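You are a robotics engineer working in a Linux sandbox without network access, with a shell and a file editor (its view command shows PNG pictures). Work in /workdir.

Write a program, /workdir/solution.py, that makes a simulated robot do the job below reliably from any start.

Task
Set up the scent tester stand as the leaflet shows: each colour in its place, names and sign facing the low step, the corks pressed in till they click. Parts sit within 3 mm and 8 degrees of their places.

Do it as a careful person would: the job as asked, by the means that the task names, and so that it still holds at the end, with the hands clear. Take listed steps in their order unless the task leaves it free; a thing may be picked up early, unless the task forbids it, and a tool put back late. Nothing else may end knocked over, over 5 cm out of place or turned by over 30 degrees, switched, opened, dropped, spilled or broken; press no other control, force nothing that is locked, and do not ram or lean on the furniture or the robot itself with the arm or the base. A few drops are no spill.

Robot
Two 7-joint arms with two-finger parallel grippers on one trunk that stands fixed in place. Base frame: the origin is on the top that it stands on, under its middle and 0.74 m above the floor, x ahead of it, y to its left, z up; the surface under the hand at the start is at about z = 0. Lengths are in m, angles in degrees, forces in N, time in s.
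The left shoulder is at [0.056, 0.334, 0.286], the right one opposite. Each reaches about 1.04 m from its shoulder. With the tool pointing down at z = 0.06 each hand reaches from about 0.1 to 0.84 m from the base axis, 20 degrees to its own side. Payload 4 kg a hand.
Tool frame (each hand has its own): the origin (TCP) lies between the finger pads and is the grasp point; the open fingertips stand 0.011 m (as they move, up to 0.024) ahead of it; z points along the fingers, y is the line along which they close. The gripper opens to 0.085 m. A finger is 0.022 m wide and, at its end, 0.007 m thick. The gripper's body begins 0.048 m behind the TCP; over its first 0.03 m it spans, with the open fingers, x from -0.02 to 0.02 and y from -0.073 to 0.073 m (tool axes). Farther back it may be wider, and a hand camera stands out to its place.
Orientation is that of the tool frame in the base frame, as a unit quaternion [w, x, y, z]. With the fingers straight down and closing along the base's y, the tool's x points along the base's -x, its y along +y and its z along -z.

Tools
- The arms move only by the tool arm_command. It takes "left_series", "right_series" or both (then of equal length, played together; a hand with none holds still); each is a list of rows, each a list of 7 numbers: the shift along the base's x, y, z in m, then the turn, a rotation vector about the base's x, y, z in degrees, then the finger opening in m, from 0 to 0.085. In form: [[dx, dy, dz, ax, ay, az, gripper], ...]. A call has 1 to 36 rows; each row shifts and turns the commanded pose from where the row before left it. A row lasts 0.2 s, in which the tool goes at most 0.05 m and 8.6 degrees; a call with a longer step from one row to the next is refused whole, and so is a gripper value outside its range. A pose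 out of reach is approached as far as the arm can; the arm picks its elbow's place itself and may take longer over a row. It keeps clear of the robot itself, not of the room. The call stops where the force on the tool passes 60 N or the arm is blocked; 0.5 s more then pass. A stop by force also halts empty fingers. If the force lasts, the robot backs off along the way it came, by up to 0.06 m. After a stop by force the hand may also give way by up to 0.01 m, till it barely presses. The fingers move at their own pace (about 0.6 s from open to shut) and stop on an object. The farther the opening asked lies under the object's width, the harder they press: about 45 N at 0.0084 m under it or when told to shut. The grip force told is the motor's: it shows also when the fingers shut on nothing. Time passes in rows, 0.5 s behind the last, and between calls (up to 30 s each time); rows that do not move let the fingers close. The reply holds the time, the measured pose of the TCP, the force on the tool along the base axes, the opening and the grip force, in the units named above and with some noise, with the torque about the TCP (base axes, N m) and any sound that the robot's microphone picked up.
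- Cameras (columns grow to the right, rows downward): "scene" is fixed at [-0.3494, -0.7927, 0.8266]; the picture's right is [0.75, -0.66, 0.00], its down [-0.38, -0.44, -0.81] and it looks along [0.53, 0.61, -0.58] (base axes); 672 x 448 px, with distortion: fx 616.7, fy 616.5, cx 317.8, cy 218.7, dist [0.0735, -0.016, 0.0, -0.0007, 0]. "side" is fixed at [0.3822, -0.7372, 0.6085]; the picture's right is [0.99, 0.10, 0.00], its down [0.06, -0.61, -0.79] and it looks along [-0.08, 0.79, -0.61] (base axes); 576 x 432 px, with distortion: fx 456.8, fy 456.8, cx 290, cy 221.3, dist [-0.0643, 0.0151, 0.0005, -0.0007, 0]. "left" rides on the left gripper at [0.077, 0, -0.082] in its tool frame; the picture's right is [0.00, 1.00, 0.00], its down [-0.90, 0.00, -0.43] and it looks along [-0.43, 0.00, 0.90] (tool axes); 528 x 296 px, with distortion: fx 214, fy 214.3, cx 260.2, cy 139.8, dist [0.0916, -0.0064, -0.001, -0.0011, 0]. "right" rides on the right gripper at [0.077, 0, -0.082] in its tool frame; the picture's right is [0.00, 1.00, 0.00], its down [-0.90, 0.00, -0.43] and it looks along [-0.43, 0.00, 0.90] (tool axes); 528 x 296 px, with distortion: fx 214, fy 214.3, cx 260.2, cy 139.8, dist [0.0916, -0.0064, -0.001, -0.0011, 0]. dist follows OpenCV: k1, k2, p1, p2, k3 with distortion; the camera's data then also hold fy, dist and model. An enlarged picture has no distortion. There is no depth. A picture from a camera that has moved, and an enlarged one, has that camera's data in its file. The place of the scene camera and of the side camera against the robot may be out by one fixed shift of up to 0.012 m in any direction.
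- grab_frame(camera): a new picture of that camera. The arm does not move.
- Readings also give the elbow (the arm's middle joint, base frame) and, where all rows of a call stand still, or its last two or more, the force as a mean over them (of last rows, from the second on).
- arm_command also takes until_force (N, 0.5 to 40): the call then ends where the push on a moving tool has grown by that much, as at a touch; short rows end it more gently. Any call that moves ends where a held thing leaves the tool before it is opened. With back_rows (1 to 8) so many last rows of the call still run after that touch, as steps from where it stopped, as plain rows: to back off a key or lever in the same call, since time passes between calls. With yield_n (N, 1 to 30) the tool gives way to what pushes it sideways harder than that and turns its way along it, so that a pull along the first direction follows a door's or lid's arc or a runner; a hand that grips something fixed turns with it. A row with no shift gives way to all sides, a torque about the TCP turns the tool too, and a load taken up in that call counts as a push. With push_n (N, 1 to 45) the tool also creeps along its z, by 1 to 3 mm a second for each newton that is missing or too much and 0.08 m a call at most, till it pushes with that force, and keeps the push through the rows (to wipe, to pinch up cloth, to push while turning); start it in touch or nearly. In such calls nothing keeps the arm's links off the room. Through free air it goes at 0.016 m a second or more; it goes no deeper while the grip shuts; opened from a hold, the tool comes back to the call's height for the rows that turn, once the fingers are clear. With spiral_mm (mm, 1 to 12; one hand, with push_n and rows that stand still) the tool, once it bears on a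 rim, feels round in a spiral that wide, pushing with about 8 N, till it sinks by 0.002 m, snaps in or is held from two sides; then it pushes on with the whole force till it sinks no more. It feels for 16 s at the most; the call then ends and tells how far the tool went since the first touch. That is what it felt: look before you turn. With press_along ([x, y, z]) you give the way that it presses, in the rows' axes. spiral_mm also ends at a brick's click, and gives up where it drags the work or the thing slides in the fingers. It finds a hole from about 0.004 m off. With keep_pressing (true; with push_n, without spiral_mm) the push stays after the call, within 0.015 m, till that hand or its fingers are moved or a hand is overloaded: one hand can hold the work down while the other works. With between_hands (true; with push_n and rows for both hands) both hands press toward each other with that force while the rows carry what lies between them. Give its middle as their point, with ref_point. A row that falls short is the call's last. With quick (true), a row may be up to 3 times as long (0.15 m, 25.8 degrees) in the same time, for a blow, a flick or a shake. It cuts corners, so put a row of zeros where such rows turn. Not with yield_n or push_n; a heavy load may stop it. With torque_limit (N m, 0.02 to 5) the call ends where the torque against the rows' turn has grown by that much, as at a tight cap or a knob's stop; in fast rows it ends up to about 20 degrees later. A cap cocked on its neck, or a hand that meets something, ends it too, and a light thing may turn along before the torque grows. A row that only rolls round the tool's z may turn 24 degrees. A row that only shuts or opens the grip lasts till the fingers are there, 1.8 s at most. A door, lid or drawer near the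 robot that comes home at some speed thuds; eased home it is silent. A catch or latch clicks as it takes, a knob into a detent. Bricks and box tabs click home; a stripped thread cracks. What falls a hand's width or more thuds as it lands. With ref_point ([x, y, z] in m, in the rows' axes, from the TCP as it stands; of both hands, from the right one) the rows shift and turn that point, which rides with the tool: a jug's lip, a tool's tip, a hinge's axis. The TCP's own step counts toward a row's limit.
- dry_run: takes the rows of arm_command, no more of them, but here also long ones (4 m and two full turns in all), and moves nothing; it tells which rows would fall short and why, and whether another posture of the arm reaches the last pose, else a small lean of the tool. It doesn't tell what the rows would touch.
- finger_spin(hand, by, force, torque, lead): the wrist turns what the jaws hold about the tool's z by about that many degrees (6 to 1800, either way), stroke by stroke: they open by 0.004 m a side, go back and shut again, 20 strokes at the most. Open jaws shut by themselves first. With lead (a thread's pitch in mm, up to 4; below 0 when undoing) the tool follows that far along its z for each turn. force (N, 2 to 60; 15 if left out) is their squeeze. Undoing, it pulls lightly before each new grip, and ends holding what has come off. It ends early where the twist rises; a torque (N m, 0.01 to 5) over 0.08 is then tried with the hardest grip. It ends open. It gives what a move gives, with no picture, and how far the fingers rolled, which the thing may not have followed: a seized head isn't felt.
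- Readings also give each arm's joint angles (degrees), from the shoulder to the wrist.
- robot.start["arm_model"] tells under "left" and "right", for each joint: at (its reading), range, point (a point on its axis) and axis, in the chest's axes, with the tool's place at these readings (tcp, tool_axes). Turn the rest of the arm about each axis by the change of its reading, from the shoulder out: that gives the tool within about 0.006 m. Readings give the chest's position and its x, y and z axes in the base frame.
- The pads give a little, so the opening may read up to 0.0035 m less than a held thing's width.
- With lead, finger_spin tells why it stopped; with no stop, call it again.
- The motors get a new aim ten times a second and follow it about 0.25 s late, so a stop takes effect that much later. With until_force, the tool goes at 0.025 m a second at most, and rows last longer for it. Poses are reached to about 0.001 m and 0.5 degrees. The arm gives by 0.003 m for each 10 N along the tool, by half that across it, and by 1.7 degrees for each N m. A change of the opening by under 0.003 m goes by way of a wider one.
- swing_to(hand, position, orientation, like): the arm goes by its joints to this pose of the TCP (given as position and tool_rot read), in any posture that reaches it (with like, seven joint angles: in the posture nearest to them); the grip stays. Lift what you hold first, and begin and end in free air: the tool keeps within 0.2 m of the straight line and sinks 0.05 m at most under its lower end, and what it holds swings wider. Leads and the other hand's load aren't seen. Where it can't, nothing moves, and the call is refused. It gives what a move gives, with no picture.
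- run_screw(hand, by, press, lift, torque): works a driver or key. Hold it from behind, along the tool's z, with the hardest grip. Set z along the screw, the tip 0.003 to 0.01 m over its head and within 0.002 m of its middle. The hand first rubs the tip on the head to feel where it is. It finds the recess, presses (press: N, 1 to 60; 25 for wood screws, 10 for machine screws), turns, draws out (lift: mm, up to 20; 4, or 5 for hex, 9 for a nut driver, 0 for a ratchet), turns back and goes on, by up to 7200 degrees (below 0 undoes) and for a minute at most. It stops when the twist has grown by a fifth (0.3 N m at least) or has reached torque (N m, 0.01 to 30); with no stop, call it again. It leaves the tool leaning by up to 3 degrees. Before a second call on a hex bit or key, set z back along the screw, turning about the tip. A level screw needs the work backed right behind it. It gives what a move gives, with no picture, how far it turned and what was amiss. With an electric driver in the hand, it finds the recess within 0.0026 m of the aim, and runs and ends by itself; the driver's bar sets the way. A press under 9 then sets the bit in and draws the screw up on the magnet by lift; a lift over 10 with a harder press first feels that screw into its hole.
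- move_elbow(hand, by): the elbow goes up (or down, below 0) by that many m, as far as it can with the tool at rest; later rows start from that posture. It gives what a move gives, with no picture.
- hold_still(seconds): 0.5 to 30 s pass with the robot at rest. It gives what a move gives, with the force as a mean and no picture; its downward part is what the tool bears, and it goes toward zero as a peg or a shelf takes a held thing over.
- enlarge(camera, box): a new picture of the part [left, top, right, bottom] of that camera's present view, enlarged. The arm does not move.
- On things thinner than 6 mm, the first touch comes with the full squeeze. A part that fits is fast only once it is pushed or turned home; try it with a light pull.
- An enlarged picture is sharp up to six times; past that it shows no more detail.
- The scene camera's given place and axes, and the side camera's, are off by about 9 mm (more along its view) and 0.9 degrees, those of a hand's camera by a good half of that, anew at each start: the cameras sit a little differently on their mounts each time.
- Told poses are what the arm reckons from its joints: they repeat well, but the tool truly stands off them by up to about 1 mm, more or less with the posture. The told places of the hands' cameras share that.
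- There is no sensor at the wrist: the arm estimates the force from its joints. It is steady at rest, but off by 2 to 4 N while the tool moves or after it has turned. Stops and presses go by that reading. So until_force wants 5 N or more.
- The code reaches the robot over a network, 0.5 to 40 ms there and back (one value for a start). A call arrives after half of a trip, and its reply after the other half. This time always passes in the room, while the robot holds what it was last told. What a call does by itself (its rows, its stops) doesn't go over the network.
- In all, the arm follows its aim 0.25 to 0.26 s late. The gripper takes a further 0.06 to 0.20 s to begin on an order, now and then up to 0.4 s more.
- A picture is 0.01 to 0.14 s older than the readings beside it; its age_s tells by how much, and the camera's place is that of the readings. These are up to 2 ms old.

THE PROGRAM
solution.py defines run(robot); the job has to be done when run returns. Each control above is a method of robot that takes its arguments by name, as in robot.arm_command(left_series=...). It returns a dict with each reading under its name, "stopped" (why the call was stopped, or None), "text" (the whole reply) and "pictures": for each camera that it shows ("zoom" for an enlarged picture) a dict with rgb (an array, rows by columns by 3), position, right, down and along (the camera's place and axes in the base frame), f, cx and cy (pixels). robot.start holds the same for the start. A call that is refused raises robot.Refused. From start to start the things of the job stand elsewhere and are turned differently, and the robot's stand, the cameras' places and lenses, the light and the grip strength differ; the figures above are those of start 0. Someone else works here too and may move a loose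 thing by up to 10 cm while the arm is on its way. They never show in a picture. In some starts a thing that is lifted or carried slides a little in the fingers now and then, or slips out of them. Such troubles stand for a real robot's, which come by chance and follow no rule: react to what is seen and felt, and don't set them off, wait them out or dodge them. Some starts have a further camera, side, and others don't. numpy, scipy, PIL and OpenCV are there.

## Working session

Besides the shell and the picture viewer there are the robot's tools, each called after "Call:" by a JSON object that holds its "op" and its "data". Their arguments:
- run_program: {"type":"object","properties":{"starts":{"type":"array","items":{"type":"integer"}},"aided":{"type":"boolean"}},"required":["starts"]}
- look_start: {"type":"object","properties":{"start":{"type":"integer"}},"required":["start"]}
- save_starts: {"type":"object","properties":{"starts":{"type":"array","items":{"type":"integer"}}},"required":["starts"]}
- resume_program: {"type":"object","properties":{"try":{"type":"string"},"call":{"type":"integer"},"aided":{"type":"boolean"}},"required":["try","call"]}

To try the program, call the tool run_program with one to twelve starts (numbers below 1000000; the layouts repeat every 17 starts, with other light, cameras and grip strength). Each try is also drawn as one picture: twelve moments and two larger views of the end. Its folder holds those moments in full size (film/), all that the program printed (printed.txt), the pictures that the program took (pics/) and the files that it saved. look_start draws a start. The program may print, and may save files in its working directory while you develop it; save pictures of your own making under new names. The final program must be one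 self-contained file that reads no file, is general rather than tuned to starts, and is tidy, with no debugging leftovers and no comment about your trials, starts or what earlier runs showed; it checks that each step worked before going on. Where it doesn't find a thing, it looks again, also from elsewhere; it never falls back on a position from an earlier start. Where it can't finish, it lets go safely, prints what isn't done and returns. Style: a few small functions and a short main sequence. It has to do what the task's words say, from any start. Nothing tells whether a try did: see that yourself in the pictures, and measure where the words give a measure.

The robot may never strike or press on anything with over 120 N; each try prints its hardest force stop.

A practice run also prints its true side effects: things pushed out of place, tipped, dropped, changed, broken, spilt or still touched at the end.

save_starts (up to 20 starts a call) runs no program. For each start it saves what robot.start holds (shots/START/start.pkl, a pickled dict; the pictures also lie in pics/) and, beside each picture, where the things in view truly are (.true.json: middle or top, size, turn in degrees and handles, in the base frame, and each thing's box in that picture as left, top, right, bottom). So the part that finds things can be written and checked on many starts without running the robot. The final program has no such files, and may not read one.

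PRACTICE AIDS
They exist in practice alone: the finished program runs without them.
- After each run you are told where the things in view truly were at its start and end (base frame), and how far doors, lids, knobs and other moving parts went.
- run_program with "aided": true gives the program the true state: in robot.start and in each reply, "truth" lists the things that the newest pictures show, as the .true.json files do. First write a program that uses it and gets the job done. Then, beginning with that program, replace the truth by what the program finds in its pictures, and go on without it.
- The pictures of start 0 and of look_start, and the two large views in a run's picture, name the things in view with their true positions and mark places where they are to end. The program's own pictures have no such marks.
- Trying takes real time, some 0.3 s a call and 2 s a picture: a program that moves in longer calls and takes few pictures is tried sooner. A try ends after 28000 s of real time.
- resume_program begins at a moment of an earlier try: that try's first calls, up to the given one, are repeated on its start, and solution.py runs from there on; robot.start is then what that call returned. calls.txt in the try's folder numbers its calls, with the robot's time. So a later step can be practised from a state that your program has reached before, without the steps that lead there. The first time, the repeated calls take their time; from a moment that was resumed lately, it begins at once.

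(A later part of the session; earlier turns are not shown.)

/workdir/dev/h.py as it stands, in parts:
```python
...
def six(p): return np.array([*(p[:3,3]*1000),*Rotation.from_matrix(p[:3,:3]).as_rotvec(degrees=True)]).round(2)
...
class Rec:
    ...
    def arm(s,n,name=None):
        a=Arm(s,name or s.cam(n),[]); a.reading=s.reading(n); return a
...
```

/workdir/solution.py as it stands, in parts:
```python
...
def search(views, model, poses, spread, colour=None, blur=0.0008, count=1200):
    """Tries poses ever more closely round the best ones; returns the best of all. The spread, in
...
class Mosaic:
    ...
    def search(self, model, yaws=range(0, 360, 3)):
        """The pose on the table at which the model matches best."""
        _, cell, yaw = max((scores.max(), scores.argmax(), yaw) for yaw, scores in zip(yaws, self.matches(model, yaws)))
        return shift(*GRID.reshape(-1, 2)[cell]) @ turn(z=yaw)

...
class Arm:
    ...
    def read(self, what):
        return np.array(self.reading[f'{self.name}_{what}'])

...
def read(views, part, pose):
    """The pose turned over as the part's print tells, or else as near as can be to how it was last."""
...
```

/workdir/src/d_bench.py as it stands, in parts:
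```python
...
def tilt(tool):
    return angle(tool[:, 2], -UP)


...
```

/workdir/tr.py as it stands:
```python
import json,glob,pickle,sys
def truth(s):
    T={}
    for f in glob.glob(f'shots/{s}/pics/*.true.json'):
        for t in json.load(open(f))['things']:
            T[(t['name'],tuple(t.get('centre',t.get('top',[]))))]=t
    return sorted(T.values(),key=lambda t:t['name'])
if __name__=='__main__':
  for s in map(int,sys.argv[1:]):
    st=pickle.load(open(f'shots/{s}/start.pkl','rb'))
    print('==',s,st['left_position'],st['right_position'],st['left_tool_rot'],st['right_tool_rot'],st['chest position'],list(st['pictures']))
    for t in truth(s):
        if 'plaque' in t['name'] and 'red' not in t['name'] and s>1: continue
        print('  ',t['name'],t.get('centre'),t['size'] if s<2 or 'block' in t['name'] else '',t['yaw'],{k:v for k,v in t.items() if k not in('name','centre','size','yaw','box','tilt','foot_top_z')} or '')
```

```bash
cd /workdir; cat src/f_job.py; cat dev/tail.py; cat dev/hook_drop.py; cat dev/h.py
```

```text
# ---------------------------------------------------------------- moving the parts

TRIES, SEATED = 14, 0.0025


def pick(bench, part, plan):
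    """Takes the part up, unless a close look shows that it is not where the plan has it."""
    arm, grip, planned = plan.arm, plan.grip, part.pose
    bench.use(arm)
    arm.grip(grip.opening)
    bench.travel(hover(plan.pick))
    confirm(bench, part, 10)
    if part.lost or gap(planned, part.pose) > 0.005:
        return
    tool = part.pose @ inv(planned) @ plan.pick
    arm.go(hover(tool, 0.04), until_force=10)
    arm.go(tool, step=0.004, until_force=8)
    arm.grip(0)
    if not 0.7 * grip.width < arm.read('width') < grip.width + 0.004:
        raise Trouble('the grip missed it')
    bench.held, bench.grip = part, grip
    arm.go(raised(tool, HOVER), step=0.006)


def in_hand(bench):
    """The held part's pose in the tool's frame: as seen, where the camera can tell, or else as gripped."""
    arm, part, gripped = bench.arm, bench.held, inv(bench.grip.pose)
    if bench.grip.width < 0.01:
        return gripped
    view = bench.look(around(arm.pose @ gripped, 0.03), at=part)
    seen = fit_part([view], part, arm.pose @ gripped, (10, 0.5, 10, 0, 8, 0), arm.pose @ shift(*gripped[:3, 3]))
    note('  in hand', six(inv(arm.pose) @ seen.pose @ inv(gripped) @ shift(*gripped[:3, 3])) - six(shift(*gripped[:3, 3])), round(seen.mean, 2), truth_of(part, seen.pose))
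    return inv(arm.pose) @ seen.pose if seen.mean > SURE else gripped


def insert(bench, tool, spiral):
    """Lowers the held part till it bears, and feels for the hole if it bears too high.
    Returns how much too high the tool stays; 0 once a cork has clicked."""
    arm = bench.arm

    def height():
        return 0 if bench.clicked else arm.pose[2, 3] - tool[2, 3]

    arm.go(raised(tool, 0.022), until_force=10)
    if not arm.move(raised(tool, -0.01), step=0.002, until_force=8):
        raise Trouble('nothing bears it')
    note('  stop', round((arm.pose - tool)[2, 3] * 1000, 1), bench.heard)
    if SEATED < height() < 0.019:
        arm.play([[0] * 6] * 3, push_n=10, spiral_mm=spiral, press_along=[0, 0, -1])
        arm.aim = arm.pose
        note('  spiral', ((arm.pose - tool)[:3, 3] * 1000).round(1), bench.heard)
        arm.move(raised(tool, (arm.pose - tool)[2, 3]), step=0.001, until_force=6)
    return height()


def put(bench, goal):
    """Sets the held part down at the goal and lets go. Tells whether it went down the whole way."""
    arm, part, grip = bench.arm, bench.held, bench.grip
    tool = tool_pose(arm, part.kind, goal, grip, bench.solids())[1]
    if tool is None:
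        raise Trouble('the hand cannot get at the place')
    bench.travel(raised(tool, HOVER))
    goal = tool @ inv(grip.pose)
    for spiral in (2.5, 4):
        arm.go(raised(goal @ grip.pose, 0.035), until_force=10)
        goal = refit(bench, goal) @ goal
        height = insert(bench, goal @ inv(in_hand(bench)), spiral)
        if height < (SEATED if part.kind == 'cork' else HOLE - SEATED):
            arm.grip(grip.opening)
            part.pose, bench.held = goal, None
            arm.go(hover(arm.aim))
            return height < SEATED
    raise Trouble('it does not go in')


def press(bench, cork):
    """Pushes a cork that sits loose on its jar home, with the fingertips."""
    grip = Grip(0, shift(z=cork.shape.height / 2 + fingertip(0.004)) @ DOWN, 0.004, 0.004)
    options = [(*tool_pose(arm, 'cork', cork.pose, grip, bench.solids(but=cork)), arm) for arm in bench.arms]
    _, tool, arm = min(options, key=lambda option: option[0])
    if tool is None:
        raise Trouble('no hand can get at it')
    bench.use(arm)
    arm.grip(grip.opening)
    bench.travel(hover(tool, 0.03))
    arm.move(raised(tool, -0.01), step=0.002, until_force=16)
    note('  press', round((arm.pose - tool)[2, 3] * 1000, 1), bench.heard)
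    cork.done = arm.pose[2, 3] - tool[2, 3] < 0.001 or bench.clicked
    cork.lost = not cork.done
    arm.go(hover(tool))


def let_go(bench):
    """After a failed step: sets down what the hand still holds, opens it and draws it back."""
    arm, part = bench.arm, bench.held
    if part is not None and arm.read('width') > 0.002:
        with contextlib.suppress(Trouble):
            arm.go(raised(arm.aim, max(0, 0.13 - arm.aim[2, 3])), until_force=10)
            return put(bench, part.pose)
        with contextlib.suppress(Trouble):
            arm.move(raised(arm.aim, -0.2), step=0.006, until_force=8)
    if bench.held is not None:
        part.pose, bench.held = arm.pose @ inv(bench.grip.pose), None
    with contextlib.suppress(Trouble):
        arm.grip(max(arm.opening, bench.grip.opening if part else arm.read('width') + 0.008))
        arm.move(hover(arm.aim, np.clip(0.15 - arm.aim[2, 3], 0, HOVER)), until_force=15)


def at_home(part, seat):
    top = (0, 0, part.shape.height / 2)
    turned = max(angle(part.pose[:, k], seat[:, k]) for k in (2, 0)[:2 - part.shape.round])
    return turned < 7 and norm(apply(part.pose, top) - apply(seat, top)) < 0.004


def advance(bench, part, key):
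    """Takes the next step that this part needs."""
    for fixture in (bench.block, bench.rack):
        if fixture.lost:
            find_fixture(bench, fixture)
    for lost in [other for other in bench.parts if other.lost]:
        locate(bench, lost)
    seat = bench.block.pose @ SEATS[key]
    if not at_home(part, seat):
        move_part(bench, part, seat)
    elif part.unread:
        examine(bench, part, part.pose)
    elif part.kind == 'cork' and not bench.clicked:
        press(bench, part)
    else:
        part.done = True


def move_part(bench, part, seat):
    """Takes the part to its seat, or to a resting place on the way, and looks how it stands there."""
    plan = bench.plan(part, seat)
    try:
        pick(bench, part, plan)
        if bench.held is None:
            return
        is_down = put(bench, plan.goal)
    except Trouble:
        part.failed += (plan,) * bool(bench.held is None or bench.arm.read('width') > 0.002)
        raise
    if is_down and plan.goal is seat and part.kind != 'sign':
        confirm(bench, part, 1.5)
    else:
        refit(bench, part.pose)
        examine(bench, part, part.pose)


def install(bench, key):
    """Sets one part into its seat, trying again where a step fails."""
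    kind, colour = key
    part = min((part for part in bench.parts if not part.done and part.kind == kind and part.colour in (colour, 'tan')),
               key=lambda part: gap(part.pose, bench.block.pose @ SEATS[key]))
    bench.heard.clear()
    reason = 'it does not stay in its place'
    note('==', kind, colour)
    for _ in range(TRIES):
        try:
            advance(bench, part, key)
        except Trouble as trouble:
            note('TROUBLE', trouble, truth_of(part, None))
            let_go(bench)
            reason, part.lost = str(trouble), not part.done
        if part.done:
            return
    raise Trouble(reason)


def take_stock(bench):
    """Surveys the table, from other places if need be."""
    bench.use(bench.arms[1])
    for x in (0.35, 0.27):
        with contextlib.suppress(Trouble):
            return survey(bench, x)
    survey(bench, 0.42)


def run(robot):
    bench, left = Bench(robot), list(SEATS)
    try:
        take_stock(bench)
        while left:
            install(bench, left[0])
            left.pop(0)
    except Trouble as trouble:
        print(f'Stopped, as {trouble}. Not done:', ', '.join(f'{colour or "the"} {kind}' for kind, colour in left))
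    with contextlib.suppress(Trouble):
        bench.use(None)


# ---- development wrapper
import pickle as _pickle, time as _time, traceback as _tb
_log = open('log.txt', 'w'); _full = open('full.txt', 'w'); _n = [0]
np.set_printoptions(precision=4, suppress=True, linewidth=200)
def note(*a):
    print(_n[0], *a, file=_log, flush=True); print(*a, file=_full, flush=True)
def _detail(*a):
    print(*a, file=_full, flush=True)
def xyy(p):
    return np.array([*(p[:3, 3] * 1000), heading(p[:, 0])]).round(2)
def six(p):
    return np.array([*(p[:3, 3] * 1000), *Rotation.from_matrix(p[:3, :3]).as_rotvec(degrees=True)]).round(2)
_truth = {}
def truth_of(part, pose):
    t = _truth.get(_name(part.kind, part.colour))
    if t is None: return ''
    if pose is None: return t['centre'], t['yaw'], t['tilt']
    if part.kind == 'cork' and np.linalg.norm(pose[:3, 3] - t['centre']) > 0.02: return ''
    return f"| T {((pose[:3, 3] - t['centre']) * 1000).round(1)} tilt {round(angle(pose[:, 2], UP))}/{t['tilt']}" + ('' if part.shape.round else f" yaw {round(heading(pose[:, 0]))}/{t['yaw']}")
def _name(kind, colour):
    return {'plaque': f'{colour} name plaque', 'jar': f'{colour} scent tester', 'sign': 'tester sign', 'shaker': 'steel shaker', 'cork': 'tester cork'}.get(kind)
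def _watch(new, r):
    for t in new:
        o = _truth.get(t['name'])
        if o and t['tilt'] + o['tilt'] < 1000 and (np.linalg.norm(np.subtract(t['centre'], o['centre'])) > 0.003 or abs(t['tilt'] - o['tilt']) > 3):
            if (t['foot_top_z'][0] < 0.008 or t['tilt'] > 10 or 'block' in t['name']):
                note('  MOVED', t['name'], o['centre'], o['yaw'], o['tilt'], '->', t['centre'], t['yaw'], t['tilt'])
class _Proxy:
    def __init__(s, robot):
        s.r, s.start, s.Refused, s.n, s.rec = robot, robot.start, robot.Refused, 0, []
    def __getattr__(s, name):
        def call(**kw):
            s.n += 1; _n[0] = s.n
            try:
                r = getattr(s.r, name)(**kw)
            except s.Refused as e:
                note(f'  #{s.n} {name} REFUSED {e}'); s.rec.append((name, kw, str(e))); raise
            keep = dict(r)
            _watch(r.get('truth') or [], r)
            _truth.update({t['name']: t for t in r.get('truth') or []})
            if r.get('pictures'):
                keep['pictures'] = {k: {**p, 'rgb': cv2.imencode('.png', p['rgb'])[1]} for k, p in r['pictures'].items()}
            s.rec.append((name, kw, keep))
            h = kw.get('hand') or kw.get('camera') or ('left' if 'left_series' in kw else 'right')
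            extra = {k: v for k, v in r.items() if not k.startswith(('left_', 'right_', 'chest', 'text', 'truth', 'time', 'stopped', 'pictures', 'left joints', 'right joints', 'taken', 'head pan')) and 'times; it' not in k}
            opts = {k: v for k, v in kw.items() if not k.endswith('series') and k not in ('hand', 'position', 'orientation', 'like', 'camera')}
            if r.get('stopped'): r = {**r}; short = str(r['stopped'])[:110]
            if name != 'hold_still' or extra:
                (note if (r.get('stopped') and 'as was asked' not in r['stopped']) or (extra and set(extra) != {'heard'}) or extra.get('heard', 'snap') != 'snap' else _detail)(f'  #{s.n} {name[:7]} {h[0]}', opts or '', *([f"t={r['time']} p={r[h+'_position']} F={r[h+'_contact_force']} w={r[h+'_width']} g={r[h+'_grasp_force']}"] if 'time' in r else []), 'STOP ' + short if r.get('stopped') else '', extra or '')
            return r
        return call
_run = run
#HOOK
def run(robot):
    p = _Proxy(robot)
    _truth.update({t['name']: t for t in robot.start.get('truth') or []})
    try:
        _run(p)
    except BaseException:
        note(_tb.format_exc()); raise
    finally:
        _pickle.dump((robot.start, p.rec), open('rec.pkl', 'wb'))
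# development only: lets parts fall on purpose, to practise the recovery
_put = put; _dropped = set(); _rng = [None]
_KEEP = [('plaque', 'red'), ('plaque', 'blue'), ('plaque', 'black'), ('jar', 'red'), ('jar', 'blue'), ('cork', 'red'), ('cork', 'blue'), ('shaker', None), ('sign', None)]
_all = dict(SEATS); _install = install
def install(bench, key):
    if key in _KEEP: _install(bench, key)
def put(bench, goal):
    part, arm = bench.held, bench.arm
    if _rng[0] is None: _rng[0] = np.random.default_rng(int(abs(bench.block.pose[0, 3]) * 1e7))
    rng = _rng[0]
    if part not in _dropped:
        _dropped.add(part)
        tool = tool_pose(arm, part.kind, goal, bench.grip, bench.solids())[1]
        share = rng.choice([0, 0, 0.3, 0.6, 1])
        pose = (raised(tool, HOVER) if share > 0.5 else arm.aim).copy()
        pose[:3, 3] = arm.aim[:3, 3] * (1 - share) + raised(tool, HOVER)[:3, 3] * share + (*rng.normal(0, 0.01, 2), 0.02 * (0 < share < 1))
        pose = pose @ turn(*rng.normal(0, 8, 2))
        if arm.joints_at(pose) is not None and clearance([pose], bench.body(), bench.solids()) > 0.008: bench.travel(pose)
        note('DROP', share, six(arm.pose))
        arm.opening = 0.085; arm.play([[0] * 6] * 4); arm.opening = 0; arm.play([[0] * 6])
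    return _put(bench, goal)
# offline harness: execs the sources, loads recorded calls
import pickle,sys,glob,os,time,re
sys.path.insert(0,'/workdir')
for f in sorted(glob.glob('/workdir/src/[a-z]_*.py')): exec(compile(open(f).read(),f,'exec'))
from dev.io_ import save,tile
np.set_printoptions(precision=2,suppress=True,linewidth=200)
def note(*a): print(*a)
def xyy(p): return np.array([*(p[:3,3]*1000),heading(p[:,0])]).round(2)
def six(p): return np.array([*(p[:3,3]*1000),*Rotation.from_matrix(p[:3,:3]).as_rotvec(degrees=True)]).round(2)
def runs(*pre): return sorted(os.path.basename(d) for p in pre for d in glob.glob(f'/workdir/runs/{p}_*'))
class Rec:
    def __init__(s,run):
        s.run=run; s.start,s.rec=pickle.load(open(f'/workdir/runs/{run}/rec.pkl','rb'))
        s.log=open(f'/workdir/runs/{run}/log.txt').read()
        s.mount={'left':np.zeros(6),'right':np.zeros(6)}; s.white={'left':None,'right':None}
        if os.path.exists(f'/workdir/dev/cal/{run}.pkl'): s.mount,s.white,s.block,s.rack,s.leaflet=pickle.load(open(f'/workdir/dev/cal/{run}.pkl','rb'))
    def reading(s,n):
        for k in range(n-1,-1,-1):
            if isinstance(s.rec[k][2],dict) and 'left_position' in s.rec[k][2]: return s.rec[k][2]
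        return s.start
    def truth(s,n):
        d={t['name']:t for t in s.start.get('truth') or []}
        for _,_,r in s.rec[:n]:
            if isinstance(r,dict): d.update({t['name']:t for t in r.get('truth') or []})
        return d
    def cam(s,n): return s.rec[n-1][1]['camera']
    def arm(s,n,name=None):
        a=Arm(s,name or s.cam(n),[]); a.reading=s.reading(n); return a
    def view(s,n):
        name,kw,r=s.rec[n-1]; p=dict(list(r['pictures'].values())[0]); p['rgb']=cv2.imdecode(p['rgb'],1)
        a=s.arm(n); w=s.white[a.name]
        v=View(p,a.pose,s.mount[a.name],w if w is not None or name=='grab_frame' else np.ones(3)*150)
        return v.hide([apply(a.pose,q) for q in finger_solids(float(a.read('width')))],0)
    def pics(s): return [i+1 for i,(n,kw,r) in enumerate(s.rec) if n in('enlarge','grab_frame')]
    def survey(s): return [s.view(n) for n in s.pics() if s.rec[n-1][0]=='grab_frame'][:8]
def draw(v,model,pose=None,k=2,col=(0,255,0),im=None):
    if im is None: im=cv2.resize(v.rgb,None,fx=k,fy=k,interpolation=cv2.INTER_CUBIC).clip(0,255).astype(np.uint8)
    if pose is not None: model=placed(pose,model)
    model=model[visible(model,v.pose[:3,3])]
    for p,sn in zip(v.project(model[:,0]),v.shows(model[:,0])):
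        if sn: cv2.circle(im,tuple((((p+.5)*k-.5)*16).astype(int).tolist()),14,col,-1,cv2.LINE_AA,4)
    return im
KINDS={'scent tester':'jar','name plaque':'plaque','tester sign':'sign','steel shaker':'shaker','tester cork':'cork'}
def name_of(kind,colour):
    return {'plaque': f'{colour} name plaque', 'jar': f'{colour} scent tester', 'sign': 'tester sign', 'shaker': 'steel shaker','cork':'tester cork'}.get(kind)
def colour_for(kind,colour): return {'cork':'tan','sign':None,'shaker':None}.get(kind,colour)
def true_pose(t): return shift(*t['centre'])@turn(z=t['yaw'])
def truth_of(part,pose): return ''
```

```bash
cd /workdir; cat > final.py <<'E'
# builds the clean program from src
import glob,re
text=''.join(open(f).read() for f in sorted(glob.glob('/workdir/src/[a-z]_*.py')))
out=[l for l in text.splitlines(True) if not re.search(r'\bnote\(',l)]
open('/workdir/solution.py','w').write(''.join(out))
print(len(out),'lines; longest',max(map(len,out)))
E
python3 final.py; python3 -m py_compile solution.py; python3 -m pyflakes solution.py 2>&1 | head; grep -n "truth\|six(\|xyy(" solution.py; cp solution.py dev/sol_v1.py; for s in 11 13; do echo ---- $s; grep -v "MOVED\|refit\|  plan\|colours" runs/014_start$s/log.txt | cut -c1-200 | sed -n '/== jar red/,$p' | head -70; done
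```

```text
1336 lines; longest 130
python3.13: No module named pyflakes
---- 11
346 == jar red
350   confirm [-0.57 -0.61  0.    0.    0.    0.  ] 0.8 | T [ 0.4 -0.6  0. ] tilt 0/0
355 DROP 0.6 [233.1  -34.3  140.6  148.24  84.25  12.01]
357 TROUBLE the fingers are empty ([0.097, -0.096, 0.019], -69.0, 0)
372   rough [  97.21  -96.61   19.      0.      0.   -149.97] 484 0.68 | T [ 0.2 -0.6  0. ] tilt 0/0
388   close [ 97.39 -96.29  19.     0.     0.   161.34] 536 0.77 next [(486, 0), (364, 180), (327, 180)]
388   settled [ 97.39 -96.29  19.    -0.     0.   -75.5 ]  | T [ 0.4 -0.3 -0. ] tilt 0/0
394   confirm [-0.02  0.16  0.   -0.   -0.   -0.  ] 0.76 | T [ 0.5 -0.2 -0. ] tilt 0/0
405   in hand [-0.55  0.08  0.72 -0.   -0.23 -0.  ] 0.65 | T [ 0.6 -0.1 -0.4] tilt 0/0
407   stop -0.4 []
413   confirm [ 0.46 -0.05  0.    0.   -0.    0.  ] 0.76 | T [ 0.2 -0.1 -0. ] tilt 0/0
413 == jar blue
417   confirm [ 1.72 -0.29  0.    0.    0.    0.  ] 0.79 | T [-0.3 -0.3  0. ] tilt 0/0
421 DROP 0.0 [ 369.7  -294.7    99.6   142.82  109.36    0.36]
423 TROUBLE the fingers are empty ([0.369, -0.295, 0.019], -59.0, 0)
442   rough [ 369.35 -294.93   19.     -0.     -0.    -88.31] 546 0.75 | T [ 0.3  0.1 -0. ] tilt 0/0
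455   close [ 369.52 -294.92   19.      0.      0.    105.63] 590 0.81 next [(526, 0), (375, 180), (359, 180)]
455   settled [ 369.52 -294.92   19.     -0.     -0.    -87.36]  | T [0.5 0.1 0. ] tilt 0/0
459   confirm [-0.27 -0.18  0.    0.    0.   -0.  ] 0.77 | T [0.3 0.3 0. ] tilt 0/0
470   in hand [-0.52  0.11  0.39  0.   -0.54 -0.  ] 0.6 | T [ 0.  -0.5 -0.9] tilt 0/0
472   stop -0.3 []
478   confirm [ 0.58  0.47  0.    0.   -0.   -0.  ] 0.8 | T [ 0.   0.1 -0. ] tilt 0/0
478 == cork red
486   confirm [-0.29 -0.14  0.    0.    0.    0.  ] 0.66 
491 DROP 0.3 [ 176.4  -156.6   135.4   139.93 -107.64   31.39]
492   #492 arm_com l  t=1240.2 p=[0.1765, -0.1567, 0.1354] F=[0.7, -0.1, -0.9] w=0.0851 g=0.0  {'heard': 'thud'}
493 TROUBLE the fingers are empty ([0.315, -0.386, 0.01], -118.0, 0)
512   rough [ 173.29 -181.87    9.5     0.     -0.    -57.89] 402 0.75 
525   close [ 173.66 -182.23    9.5     0.     -0.    -50.79] 346 0.65 next [(341, 0), (259, 180), (177, 178)]
525   settled [ 173.66 -182.23    9.5    -0.     -0.     76.58]  
533   confirm [ 0.72  0.51  0.    0.    0.   -0.  ] 0.7 
543   in hand [ 0.41  0.06 -0.99 -0.    0.51  0.  ] 0.57 
545   stop 0.7 ['snap']
551   confirm [-0.79 -0.06  0.    0.   -0.    0.  ] 0.5 
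551 == cork blue
555   confirm [0.63 1.17 0.   0.   0.   0.  ] 0.73 
560 DROP 0.6 [ 318.9  -117.7   155.1  -153.64   64.31   31.14]
561   #561 arm_com l  t=1409.8 p=[0.3188, -0.118, 0.1552] F=[0.3, -1.1, -1.7] w=0.0851 g=0.1  {'heard': 'thud'}
562 TROUBLE the fingers are empty ([0.315, -0.386, 0.01], -118.0, 0)
580   rough [ 286.62  -81.98   32.36 -106.91 -144.81    0.  ] 285 0.55 
593   close [286.38 -81.52  32.4  155.78 -90.18   0.  ] 255 0.55 next [(252, 0), (236, 1), (234, 1), (217, 180), (212, 180)]
593   settled [ 286.38  -81.52   32.4   -85.67 -158.31    0.  ]  
603   confirm [-0.71 -0.1   0.    0.    0.   -0.  ] 0.62 
607   travel room 0.004 0.0024 4
611   #611 swing_to REFUSED it found no way there; nothing moved
611 TROUBLE swing_to was refused: it found no way there; nothing moved ([0.315, -0.386, 0.01], -118.0, 0)
619   in hand [-0.03  0.05 -0.59  0.   -0.38 -0.  ] 0.31 
621   stop -0.5 []
636   rough [ 286.45  -82.36   31.81  -74.75 -163.74   -0.  ] 277 0.55 
649   close [ 286.43  -82.3    31.84  113.84 -139.43    0.  ] 249 0.52 next [(247, 0), (207, 180), (203, 176), (202, 180), (200, 172)]
649   settled [ 286.43  -82.3    31.84  -17.32 -179.16    0.  ]  
658   confirm [-0.01 -0.15  0.   -0.    0.   -0.  ] 0.64 
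666   #666 swing_to REFUSED it found no way there; nothing moved
666 TROUBLE swing_to was refused: it found no way there; nothing moved ([0.315, -0.386, 0.01], -118.0, 0)
674   in hand [-1.41  0.18  1.54 -0.   -0.4  -0.  ] 0.47 
676   stop 0.3 []
691   rough [286.85 -82.02  32.62 175.22 -41.23  -0.  ] 269 0.53 
704   close [286.52 -81.78  32.33 130.03 124.46   0.  ] 255 0.55 next [(254, 0), (234, 2), (210, 180), (183, 164), (182, 180)]
704   settled [ 286.52  -81.78   32.33 -173.31   48.6    -0.  ]  
711   confirm [ 3.71  9.82  0.   -0.   -0.   -0.  ] 0.2 
724   rough [286.93 -81.91  32.53 179.94   4.53   0.  ] 260 0.52 
737   close [286.6  -81.68  32.16 136.56 117.27   0.  ] 261 0.57 next [(254, 0), (231, 2), (191, 180), (187, 167), (138, 180)]
737   settled [286.6  -81.68  32.16 155.45 -90.75  -0.  ]  
747   confirm [ 0.71 -0.02  0.   -0.    0.    0.  ] 0.62 
751   travel room 0.0039 0.0023 4
755   #755 swing_to REFUSED it found no way there; nothing moved
755 TROUBLE swing_to was refused: it found no way there; nothing moved ([0.315, -0.386, 0.01], -118.0, 0)
763   in hand [-6.    0.36  8.97 -0.   -9.41  0.  ] 0.3 
781   rough [295.87 -99.85  24.71   0.     0.    16.97] 260 0.49 
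794   close [ 296.36 -102.     25.99  -10.72   43.97  170.51] 163 0.35 next [(145, 30), (81, 174), (69, 150)]
---- 13
384 == jar red
389   confirm [-0.24 -0.56  0.    0.    0.    0.  ] 0.81 | T [ 0.8 -0.6  0. ] tilt 0/0
394 DROP 0.6 [ 289.9  -175.2   140.9   -57.56  169.45   11.3 ]
395   #395 arm_com l  t=1000.1 p=[0.2898, -0.1747, 0.1405] F=[0.9, -0.9, 0.2] w=0.0848 g=0.1  {'heard': 'thud'}
396 TROUBLE the fingers are empty ([0.29, -0.195, 0.019], 15.0, 0)
414   rough [ 290.2  -194.77   19.     -0.      0.     93.4 ] 562 0.77 | T [ 0.2  0.2 -0. ] tilt 0/0
427   close [ 290.45 -195.07   19.      0.      0.    128.73] 577 0.81 next [(520, 0), (384, 180), (346, 180)]
427   settled [ 290.45 -195.07   19.     -0.     -0.    -53.  ]  | T [ 0.4 -0.1 -0. ] tilt 0/0
431   confirm [-0.33 -0.13  0.    0.   -0.   -0.  ] 0.81 | T [ 0.1  0.1 -0. ] tilt 0/0
441   in hand [-0.47  0.1   0.53  0.    0.14 -0.  ] 0.65 | T [ 0.3 -0.7 -0.4] tilt 0/0
443   stop -0.7 []
449   confirm [ 0.26  0.33  0.    0.    0.   -0.  ] 0.76 | T [ 0.4 -0.6 -0. ] tilt 0/0
449 == jar blue
453   confirm [-0.24  0.75  0.    0.    0.    0.  ] 0.8 | T [ 0.8 -0.2  0. ] tilt 0/0
458 DROP 1.0 [ 313.    -45.5   134.5   -35.4  -175.19    1.61]
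460 TROUBLE the fingers are empty ([0.312, -0.046, 0.065], 9.0, 0)
475   rough [312.07 -45.83  64.47   0.     0.    14.37] 468 0.66 | T [ 0.1  0.2 -0.5] tilt 0/0
488   close [311.93 -46.09  64.8    0.     0.   -28.82] 526 0.74 next [(476, 0), (334, 180), (300, 180)]
488   settled [ 311.93  -46.09   64.8    -0.      0.   -131.67]  | T [-0.1 -0.1 -0.2] tilt 0/0
494   confirm [-0.2   0.32  0.    0.    0.   -0.  ] 0.75 | T [ 0.4 -0.1 -0.2] tilt 0/0
504   in hand [-0.16  0.07  0.44  0.   -0.16  0.  ] 0.65 | T [ 0.9  0.2 -0.3] tilt 0/0
506   stop -0.5 []
512   confirm [-0.09 -0.28  0.   -0.    0.    0.  ] 0.76 | T [ 0.7  0.4 -0. ] tilt 0/0
512 == cork red
516   confirm [-0.5 -1.7  0.   0.   0.   0. ] 0.72 
521 DROP 1.0 [306.5  -80.7  162.8   57.55 169.79   3.41]
523 TROUBLE the fingers are empty ([0.139, -0.313, 0.01], -19.0, 0)
538   rough [306.63 -78.69  83.48  -0.     0.   120.56] 318 0.6 
551   close [306.76 -78.5   83.96  -0.     0.    13.47] 360 0.66 next [(324, 0), (79, 180), (49, 172)]
551   settled [306.76 -78.5   83.96  -0.     0.   -36.27]  
557   confirm [-0.22  0.15  0.    0.   -0.    0.  ] 0.58 
567   in hand [-0.21  0.11 -0.1  -0.   -0.29  0.  ] 0.52 
569   stop 0.6 ['snap']
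575   confirm [ 0.05  0.7   0.   -0.    0.    0.  ] 0.58 
575 == cork blue
583   confirm [-0.13 -0.59  0.    0.    0.    0.  ] 0.66 
587 DROP 0.0 [ 121.8  -186.6    95.1   142.82 -109.18    0.36]
589 TROUBLE the fingers are empty ([0.139, -0.313, 0.01], -19.0, 0)
609   rough [ 135.59 -185.97    9.5     0.     -0.   -164.18] 388 0.75 
623   close [ 135.27 -186.06    9.5     0.      0.     -8.34] 274 0.68 next [(267, 0), (117, 169), (106, 180)]
623   settled [ 135.27 -186.06    9.5    -0.      0.   -101.86]  
631   confirm [-0.57  0.64  0.    0.    0.    0.  ] 0.64 
641   in hand [ 0.27  0.06 -0.5  -0.    0.35 -0.  ] 0.57 
643   stop 0.4 ['snap']
649   confirm [-0.45 -0.01  0.    0.   -0.   -0.  ] 0.57 
649 == sign None
655   confirm [-1.49  4.94 -0.17  7.34 -0.01 -0.21] 0.51 | T [ 5.6  3.1 -0.2] tilt 7/0 yaw -90/-89.0
661   confirm [-0.75  3.25 -0.1  -2.18 -0.    0.4 ] 0.48 | T [8.6 3.6 0.2] tilt 5/0 yaw -89/-89.0
663 TROUBLE stopped in row 5 (left hand): the force on the tool changed by as much as was asked; the commanded pose now lies on the row's line, as far along as the tool got ([0.443, 0.345, 0.051], -89
678   rough [ 442.62  345.51   50.32 -122.45 -123.74    8.68] 833 0.63 | T [-0.4  0.5 -0.7] tilt 172/7 yaw 91/-89.0
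691   close [ 443.77  345.85   50.79  124.5  -123.35   -7.09] 862 0.65 next [(571, 7), (316, 102), (242, 97)]
691   inks [25.3, 2.4, 2.3, 7.0]
691   settled [443.77 345.85  50.79  -5.11   5.14 -89.36]  | T [ 0.8  0.9 -0.2] tilt 7/7 yaw -89/-89.0
697   confirm [ 0.2  -0.46  0.   -0.41 -0.    0.08] 0.59 | T [ 0.5 -0.8 -0.2] tilt 7/7 yaw -89/-89.0
703 DROP 1.0 [ 265.6    -3.1   175.1  -118.7  -134.17   16.37]
705 TROUBLE the fingers are empty ([0.227, -0.03, 0.033], 72.0, 68)
720   rough [227.79 -30.6   33.52  64.8   33.73  68.97] 921 0.77 | T [ 0.8 -0.6  0.5] tilt 68/68 yaw 72/72.0
733   close [227.9  -30.64  33.51  64.87  33.61  69.08] 954 0.8 next [(571, 180), (509, 177), (478, 7), (361, 166), (296, 172)]
733   inks [None, 2.5, None, 2.7]
733   settled [227.9  -30.64  33.51  64.87  33.61  69.08] unread | T [ 0.9 -0.6  0.5] tilt 68/68 yaw 72/72.0
733 TROUBLE no hand can get at it ([0.227, -0.03, 0.033], 72.0, 68)
748   rough [182.33  27.23  19.    -0.    -0.    -2.8 ] 461 0.63 | T [ 0.3 -0.8  0. ] tilt 0/0
761   close [182.66  27.42  19.    -0.    -0.    12.95] 520 0.72 next [(478, 0), (335, 180), (303, 179)]
761   settled [182.66  27.42  19.    -0.    -0.    53.92]  | T [ 0.7 -0.6 -0. ] tilt 0/0
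774   rough [227.62 -30.7   33.27  64.86  33.6   69.17] 902 0.78 | T [ 0.6 -0.7  0.3] tilt 68/68 yaw 72/72.0
787   close [227.8  -30.65  33.3  -35.17  67.97 -87.44] 957 0.8 next [(712, 177), (524, 174), (497, 178), (182, 49), (132, 22)]
787   inks [None, 2.7, 2.5, None]
787   settled [227.8  -30.65  33.3   64.93  33.59  69.09] unread | T [ 0.8 -0.6  0.3] tilt 68/68 yaw 72/72.0
787 TROUBLE no hand can get at it ([0.227, -0.03, 0.033], 72.0, 68)
802   rough [227.78 -30.52  33.79  82.23 -99.35 -77.15] 904 0.78 | T [ 0.8 -0.5  0.8] tilt 112/68 yaw -108/72.0
```

Call:
{"op": "run_program", "data": {"starts": [17,18,19,20]}}

```text
start 17: the program ran to its end; ended at 864 s after 547 calls; force stops 0; side effects: none; picture: runs/015_start17/film.png
truly, at the start (base frame, m): stepped tester block middle [0.344, 0.03, 0.023], turned -90.0 degrees; red scent tester middle [0.132, -0.232, 0.019], turned 7.0 degrees; red name plaque middle [0.327, 0.266, 0.023], turned -106.0 degrees; blue scent tester middle [0.433, -0.348, 0.019], turned 1.0 degrees; blue name plaque middle [0.396, 0.309, 0.023], turned -106.0 degrees; green scent tester middle [0.366, -0.213, 0.019], turned 103.0 degrees; green name plaque middle [0.36, 0.382, 0.023], turned -106.0 degrees; yellow scent tester middle [0.153, -0.075, 0.019], turned -146.0 degrees; yellow name plaque middle [0.38, 0.251, 0.023], turned -106.0 degrees; black scent tester middle [0.166, -0.335, 0.019], turned -105.0 degrees; black name plaque middle [0.343, 0.324, 0.023], turned -106.0 degrees; purple scent tester middle [0.432, -0.159, 0.019], turned -146.0 degrees; purple name plaque middle [0.413, 0.367, 0.023], turned -106.0 degrees; tester sign middle [0.449, 0.294, 0.051], turned -106.0 degrees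; steel shaker middle [0.112, 0.205, 0.024], turned -23.0 degrees; tester cork middle [0.224, -0.162, 0.01], turned -127.0 degrees
truly, at the end (base frame, m): stepped tester block middle [0.344, 0.03, 0.023], turned -90.0 degrees; red scent tester middle [0.387, 0.123, 0.055], turned 7.0 degrees; red name plaque middle [0.347, 0.123, 0.053], turned -90.0 degrees; blue scent tester middle [0.387, 0.061, 0.055], turned 32.0 degrees; blue name plaque middle [0.347, 0.06, 0.053], turned -90.0 degrees; green scent tester middle [0.387, -0.001, 0.055], turned 133.0 degrees; green name plaque middle [0.347, -0.002, 0.053], turned -90.0 degrees; yellow scent tester middle [0.387, -0.063, 0.055], turned -176.0 degrees; yellow name plaque middle [0.347, -0.064, 0.053], turned -90.0 degrees; black scent tester middle [0.303, 0.108, 0.031], turned -90.0 degrees; black name plaque middle [0.263, 0.108, 0.029], turned -90.0 degrees; purple scent tester middle [0.303, -0.048, 0.031], turned -131.0 degrees; purple name plaque middle [0.263, -0.049, 0.029], turned -90.0 degrees; tester sign middle [0.425, 0.03, 0.081], turned -90.0 degrees; steel shaker middle [0.297, 0.031, 0.036], turned -38.0 degrees; tester cork middle [0.387, 0.123, 0.077], turned -82.0 degrees

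start 18: the program ran to its end; ended at 2294 s after 780 calls; force stops 0; side effects: none; picture: runs/015_start18/film.png
truly, at the start (base frame, m): stepped tester block middle [0.352, 0.035, 0.023], turned -92.0 degrees; red scent tester middle [0.354, -0.409, 0.019], turned -171.0 degrees; red name plaque middle [0.293, 0.284, 0.023], turned -100.0 degrees; blue scent tester middle [0.306, -0.28, 0.019], turned 68.0 degrees; blue name plaque middle [0.358, 0.333, 0.023], turned -100.0 degrees; green scent tester middle [0.467, -0.367, 0.019], turned 113.0 degrees; green name plaque middle [0.315, 0.402, 0.023], turned -100.0 degrees; yellow scent tester middle [0.184, -0.068, 0.019], turned 125.0 degrees; yellow name plaque middle [0.348, 0.274, 0.023], turned -100.0 degrees; black scent tester middle [0.452, -0.177, 0.019], turned -121.0 degrees; black name plaque middle [0.304, 0.343, 0.023], turned -100.0 degrees; purple scent tester middle [0.376, -0.332, 0.019], turned -118.0 degrees; purple name plaque middle [0.369, 0.392, 0.023], turned -100.0 degrees; tester sign middle [0.412, 0.323, 0.051], turned -100.0 degrees; steel shaker middle [0.197, 0.093, 0.024], turned -14.0 degrees; tester cork middle [0.257, -0.344, 0.01], turned 61.0 degrees
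truly, at the end (base frame, m): stepped tester block middle [0.352, 0.035, 0.023], turned -92.0 degrees; red scent tester middle [0.398, 0.127, 0.055], turned -129.0 degrees; red name plaque middle [0.358, 0.128, 0.053], turned -92.0 degrees; blue scent tester middle [0.396, 0.064, 0.055], turned 111.0 degrees; blue name plaque middle [0.356, 0.066, 0.053], turned -92.0 degrees; green scent tester middle [0.181, 0.2, 0.019], turned -90.0 degrees; green name plaque middle [0.354, 0.004, 0.053], turned -92.0 degrees; yellow scent tester middle [0.184, -0.068, 0.019], turned 125.0 degrees; yellow name plaque middle [0.351, -0.058, 0.053], turned -92.0 degrees; black scent tester middle [0.452, -0.177, 0.019], turned -121.0 degrees; black name plaque middle [0.274, 0.116, 0.029], turned -92.0 degrees; purple scent tester middle [0.376, -0.332, 0.019], turned -118.0 degrees; purple name plaque middle [0.268, -0.04, 0.029], turned -92.0 degrees; tester sign middle [0.412, 0.324, 0.051], turned -100.0 degrees; steel shaker middle [0.197, 0.093, 0.024], turned -14.0 degrees; tester cork middle [0.257, -0.344, 0.01], turned 61.0 degrees
Stopped, as swing_to was refused: it found no way there; nothing moved. Not done: green jar, yellow jar, black jar, purple jar, red cork, blue cork, green cork, yellow cork, black cork, purple cork, the sign, the shaker

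start 19: the program ran to its end; ended at 933 s after 555 calls; force stops 0; side effects: none; picture: runs/015_start19/film.png
truly, at the start (base frame, m): stepped tester block middle [0.271, 0.124, 0.023], turned 5.0 degrees; red scent tester middle [0.163, -0.15, 0.019], turned 4.0 degrees; red name plaque middle [0.275, 0.288, 0.023], turned -83.0 degrees; blue scent tester middle [0.071, 0.215, 0.019], turned -9.0 degrees; blue name plaque middle [0.321, 0.355, 0.023], turned -83.0 degrees; green scent tester middle [-0.027, -0.126, 0.019], turned 54.0 degrees; green name plaque middle [0.259, 0.407, 0.023], turned -83.0 degrees; yellow scent tester middle [0.201, -0.034, 0.019], turned 0.0 degrees; yellow name plaque middle [0.329, 0.295, 0.023], turned -83.0 degrees; black scent tester middle [0.549, -0.249, 0.019], turned 66.0 degrees; black name plaque middle [0.267, 0.347, 0.023], turned -83.0 degrees; purple scent tester middle [0.289, -0.058, 0.019], turned 142.0 degrees; purple name plaque middle [0.314, 0.414, 0.023], turned -83.0 degrees; tester sign middle [0.376, 0.362, 0.051], turned -83.0 degrees; steel shaker middle [0.06, 0.085, 0.024], turned -175.0 degrees; tester cork middle [0.1, 0.023, 0.01], turned -96.0 degrees
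truly, at the end (base frame, m): stepped tester block middle [0.271, 0.124, 0.023], turned 5.0 degrees; red scent tester middle [0.175, 0.159, 0.055], turned -37.0 degrees; red name plaque middle [0.178, 0.119, 0.053], turned 4.0 degrees; blue scent tester middle [0.236, 0.164, 0.055], turned 85.0 degrees; blue name plaque middle [0.24, 0.124, 0.053], turned 4.0 degrees; green scent tester middle [0.298, 0.17, 0.055], turned 104.0 degrees; green name plaque middle [0.302, 0.129, 0.053], turned 5.0 degrees; yellow scent tester middle [0.36, 0.174, 0.055], turned 34.0 degrees; yellow name plaque middle [0.364, 0.135, 0.053], turned 4.0 degrees; black scent tester middle [0.196, 0.076, 0.031], turned 85.0 degrees; black name plaque middle [0.199, 0.037, 0.029], turned 4.0 degrees; purple scent tester middle [0.352, 0.089, 0.031], turned 147.0 degrees; purple name plaque middle [0.355, 0.05, 0.029], turned 4.0 degrees; tester sign middle [0.264, 0.204, 0.081], turned 5.0 degrees; steel shaker middle [0.274, 0.077, 0.036], turned 159.0 degrees; tester cork middle [0.175, 0.159, 0.077], turned -137.0 degrees

start 20: the program ran to its end; ended at 1216 s after 665 calls; force stops 0; side effects: none; picture: runs/015_start20/film.png
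truly, at the start (base frame, m): stepped tester block middle [0.38, 0.032, 0.023], turned 0.0 degrees; red scent tester middle [0.443, -0.38, 0.019], turned -104.0 degrees; red name plaque middle [0.286, 0.218, 0.023], turned -100.0 degrees; blue scent tester middle [0.447, -0.201, 0.019], turned -86.0 degrees; blue name plaque middle [0.351, 0.267, 0.023], turned -100.0 degrees; green scent tester middle [0.194, -0.158, 0.019], turned 60.0 degrees; green name plaque middle [0.307, 0.336, 0.023], turned -100.0 degrees; yellow scent tester middle [0.139, -0.263, 0.019], turned -97.0 degrees; yellow name plaque middle [0.34, 0.208, 0.023], turned -100.0 degrees; black scent tester middle [0.665, -0.354, 0.019], turned 20.0 degrees; black name plaque middle [0.297, 0.277, 0.023], turned -100.0 degrees; purple scent tester middle [0.342, -0.17, 0.019], turned -164.0 degrees; purple name plaque middle [0.362, 0.326, 0.023], turned -100.0 degrees; tester sign middle [0.405, 0.257, 0.051], turned -100.0 degrees; steel shaker middle [0.181, 0.076, 0.024], turned 98.0 degrees; tester cork middle [0.39, -0.1, 0.01], turned -104.0 degrees
truly, at the end (base frame, m): stepped tester block middle [0.38, 0.032, 0.023], turned 0.0 degrees; red scent tester middle [0.287, 0.075, 0.055], turned 16.0 degrees; red name plaque middle [0.288, 0.035, 0.053], turned 0.0 degrees; blue scent tester middle [0.349, 0.075, 0.055], turned -41.0 degrees; blue name plaque middle [0.349, 0.035, 0.053], turned 0.0 degrees; green scent tester middle [0.411, 0.075, 0.055], turned 75.0 degrees; green name plaque middle [0.41, 0.035, 0.053], turned 0.0 degrees; yellow scent tester middle [0.472, 0.075, 0.055], turned -36.0 degrees; yellow name plaque middle [0.473, 0.035, 0.053], turned 0.0 degrees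; black scent tester middle [0.302, -0.009, 0.031], turned 65.0 degrees; black name plaque middle [0.302, -0.049, 0.029], turned 0.0 degrees; purple scent tester middle [0.458, -0.009, 0.031], turned -149.0 degrees; purple name plaque middle [0.458, -0.049, 0.029], turned 0.0 degrees; tester sign middle [0.38, 0.113, 0.081], turned 0.0 degrees; steel shaker middle [0.38, -0.015, 0.036], turned 112.0 degrees; tester cork middle [0.287, 0.075, 0.077], turned -74.0 degrees
```

```bash
cd /workdir; ls runs/015_start18; wc -l runs/015_start18/calls.txt; sed -n '300,420p' runs/015_start18/calls.txt | cut -c1-260
```

```text
calls.txt
film
film.png
pics
printed.txt
solution.py
768 runs/015_start18/calls.txt
300 536.9 s grab_frame
301 542.1 s swing_to
302 543.1 s hold_still
303 543.2 s grab_frame
304 547.9 s swing_to
305 548.9 s hold_still
306 548.9 s grab_frame
307 554.1 s swing_to
308 555.1 s hold_still
309 555.1 s grab_frame
310 585.9 s arm_command
311 599.4 s swing_to
312 600.5 s hold_still
313 600.5 s enlarge
314 605.7 s swing_to
315 606.7 s hold_still
316 606.7 s enlarge
317 611.3 s swing_to
318 612.3 s hold_still
319 612.3 s enlarge
320 617.5 s swing_to
321 618.5 s hold_still
322 618.6 s enlarge
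323 649.7 s arm_command
324 654.9 s swing_to
325 655.9 s hold_still
326 655.9 s enlarge
327 657.5 s arm_command
328 660.0 s arm_command
329 661.6 s arm_command
330 664.2 s arm_command
331 666.8 s swing_to
332 669.0 s swing_to
333 670.0 s swing_to
334 671.6 s arm_command
335 672.6 s hold_still
336 672.6 s enlarge
337 674.0 s arm_command
338 677.4 s arm_command
339 678.9 s arm_command
340 680.4 s arm_command
341 683.8 s swing_to
342 687.1 s swing_to
343 689.7 s swing_to
344 692.3 s swing_to
345 693.7 s arm_command
346 702.7 s swing_to
347 703.7 s hold_still
348 703.7 s enlarge
349 710.9 s swing_to
350 711.9 s hold_still
351 711.9 s enlarge
352 715.8 s swing_to
353 716.8 s hold_still
354 716.8 s enlarge
355 721.1 s swing_to
356 722.2 s hold_still
357 722.2 s enlarge
358 743.4 s swing_to
359 746.0 s swing_to
360 748.6 s swing_to
361 749.3 s arm_command
362 756.8 s swing_to
363 759.1 s swing_to
364 760.3 s arm_command
365 761.0 s arm_command
366 764.1 s swing_to
367 767.3 s swing_to
368 769.9 s swing_to
369 772.5 s swing_to
370 773.2 s arm_command
371 781.0 s swing_to
372 782.0 s hold_still
373 782.0 s grab_frame
374 787.9 s swing_to
375 788.9 s hold_still
376 788.9 s grab_frame
377 793.0 s swing_to
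378 794.0 s hold_still
379 794.0 s grab_frame
380 798.5 s swing_to
381 799.5 s hold_still
382 799.6 s grab_frame
383 830.3 s arm_command
384 844.4 s swing_to
385 845.4 s hold_still
386 845.4 s enlarge
387 852.6 s swing_to
388 853.6 s hold_still
389 853.6 s enlarge
390 857.5 s swing_to
391 858.5 s hold_still
392 858.6 s enlarge
393 862.9 s swing_to
394 863.9 s hold_still
395 863.9 s enlarge
396 884.3 s swing_to
397 886.9 s swing_to
398 889.5 s swing_to
399 890.5 s arm_command
400 894.5 s swing_to
401 895.4 s arm_command
402 896.2 s arm_command
403 900.2 s swing_to
404 902.8 s swing_to
405 905.4 s swing_to
406 906.1 s arm_command
407 913.9 s swing_to
408 914.9 s hold_still
409 914.9 s grab_frame
410 920.8 s swing_to
411 921.8 s hold_still
412 921.8 s grab_frame
413 925.9 s swing_to
414 926.9 s hold_still
415 926.9 s grab_frame
416 931.5 s swing_to
417 932.5 s hold_still
418 932.5 s grab_frame
419 963.2 s arm_command
420 977.3 s swing_to
```

View /workdir/runs/015_start18/film.png

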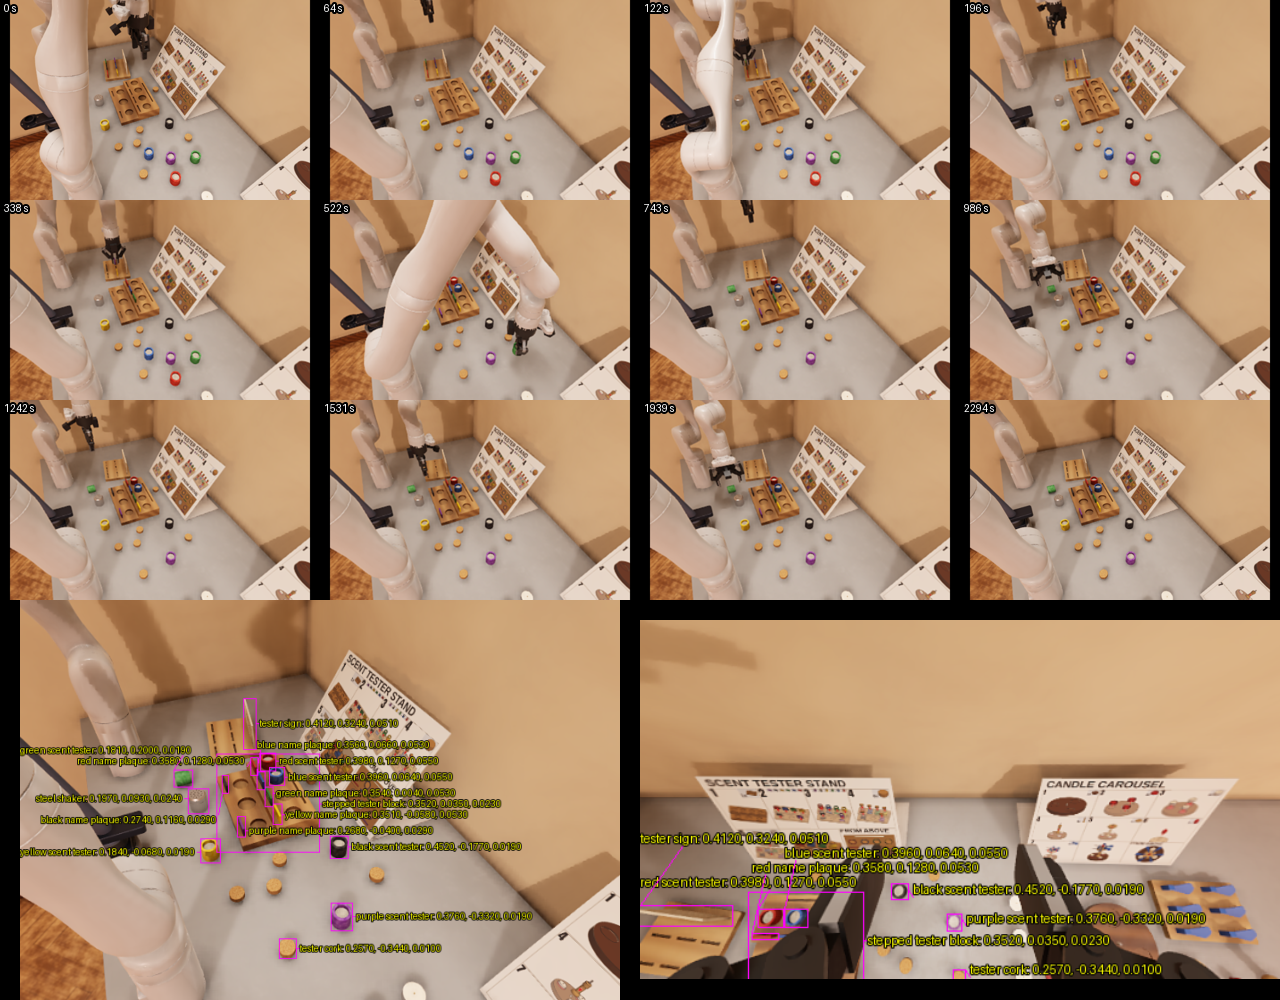

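```bash
cd /workdir; cat > /tmp/ref.py <<'E'
exec(open('dev/h.py').read())
import glob
for d in sorted(glob.glob('runs/0*_*/rec.pkl')):
    run=d.split('/')[1]
    log=open(f'runs/{run}/log.txt').read() if os.path.exists(f'runs/{run}/log.txt') else ''
    if 'REFUSED' not in log: continue
    R=Rec(run)
    for n,(name,kw,r) in enumerate(R.rec,1):
        if isinstance(r,str) and name=='swing_to':
            a=R.arm(n,kw['hand'])
            print(run,n,kw['hand'],r[:40],'\n  from',a.read('joint angles'),six(a.pose)[:3],round(tilt(a.pose)),'\n  to  ',np.array(kw.get('like')),np.array(kw['position'])*1000)
E
python3 /tmp/ref.py
```

```text
007_start0 16 right it found no way there; nothing moved 
  from [ 49.8  26.8   2.   94.2  -1.1  59.  -85.7] [363.8  14.8 189.4] 0 
  to   [84.45 37.49 -0.   78.99  0.   63.52  5.55] [112. 205. 170.]
014_start11 611 left it found no way there; nothing moved 
  from [ 58.3  32.9   0.5 105.9  26.   57.8 -99.4] [351.7  79.8 123.5] 26 
  to   [ 109.76   55.02    0.     80.98   52.21   77.28 -137.92] [ 123.09 -200.    123.38]
014_start11 666 right it found no way there; nothing moved 
  from [  74.8   29.6    1.3  106.    24.2   56.3 -107.7] [268.3   4.8 140.8] 23 
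  to   [ 103.99   45.31   -0.     93.79   49.2    65.01 -135.5 ] [156.73 160.   125.27]
014_start11 755 left it found no way there; nothing moved 
  from [ 59.   32.9   1.  105.7  25.3  57.9 -97.9] [349.2  77.3 124.1] 26 
  to   [ 110.48   55.26    0.     80.34   51.7    77.91 -137.92] [ 115.59 -200.    123.38]
```

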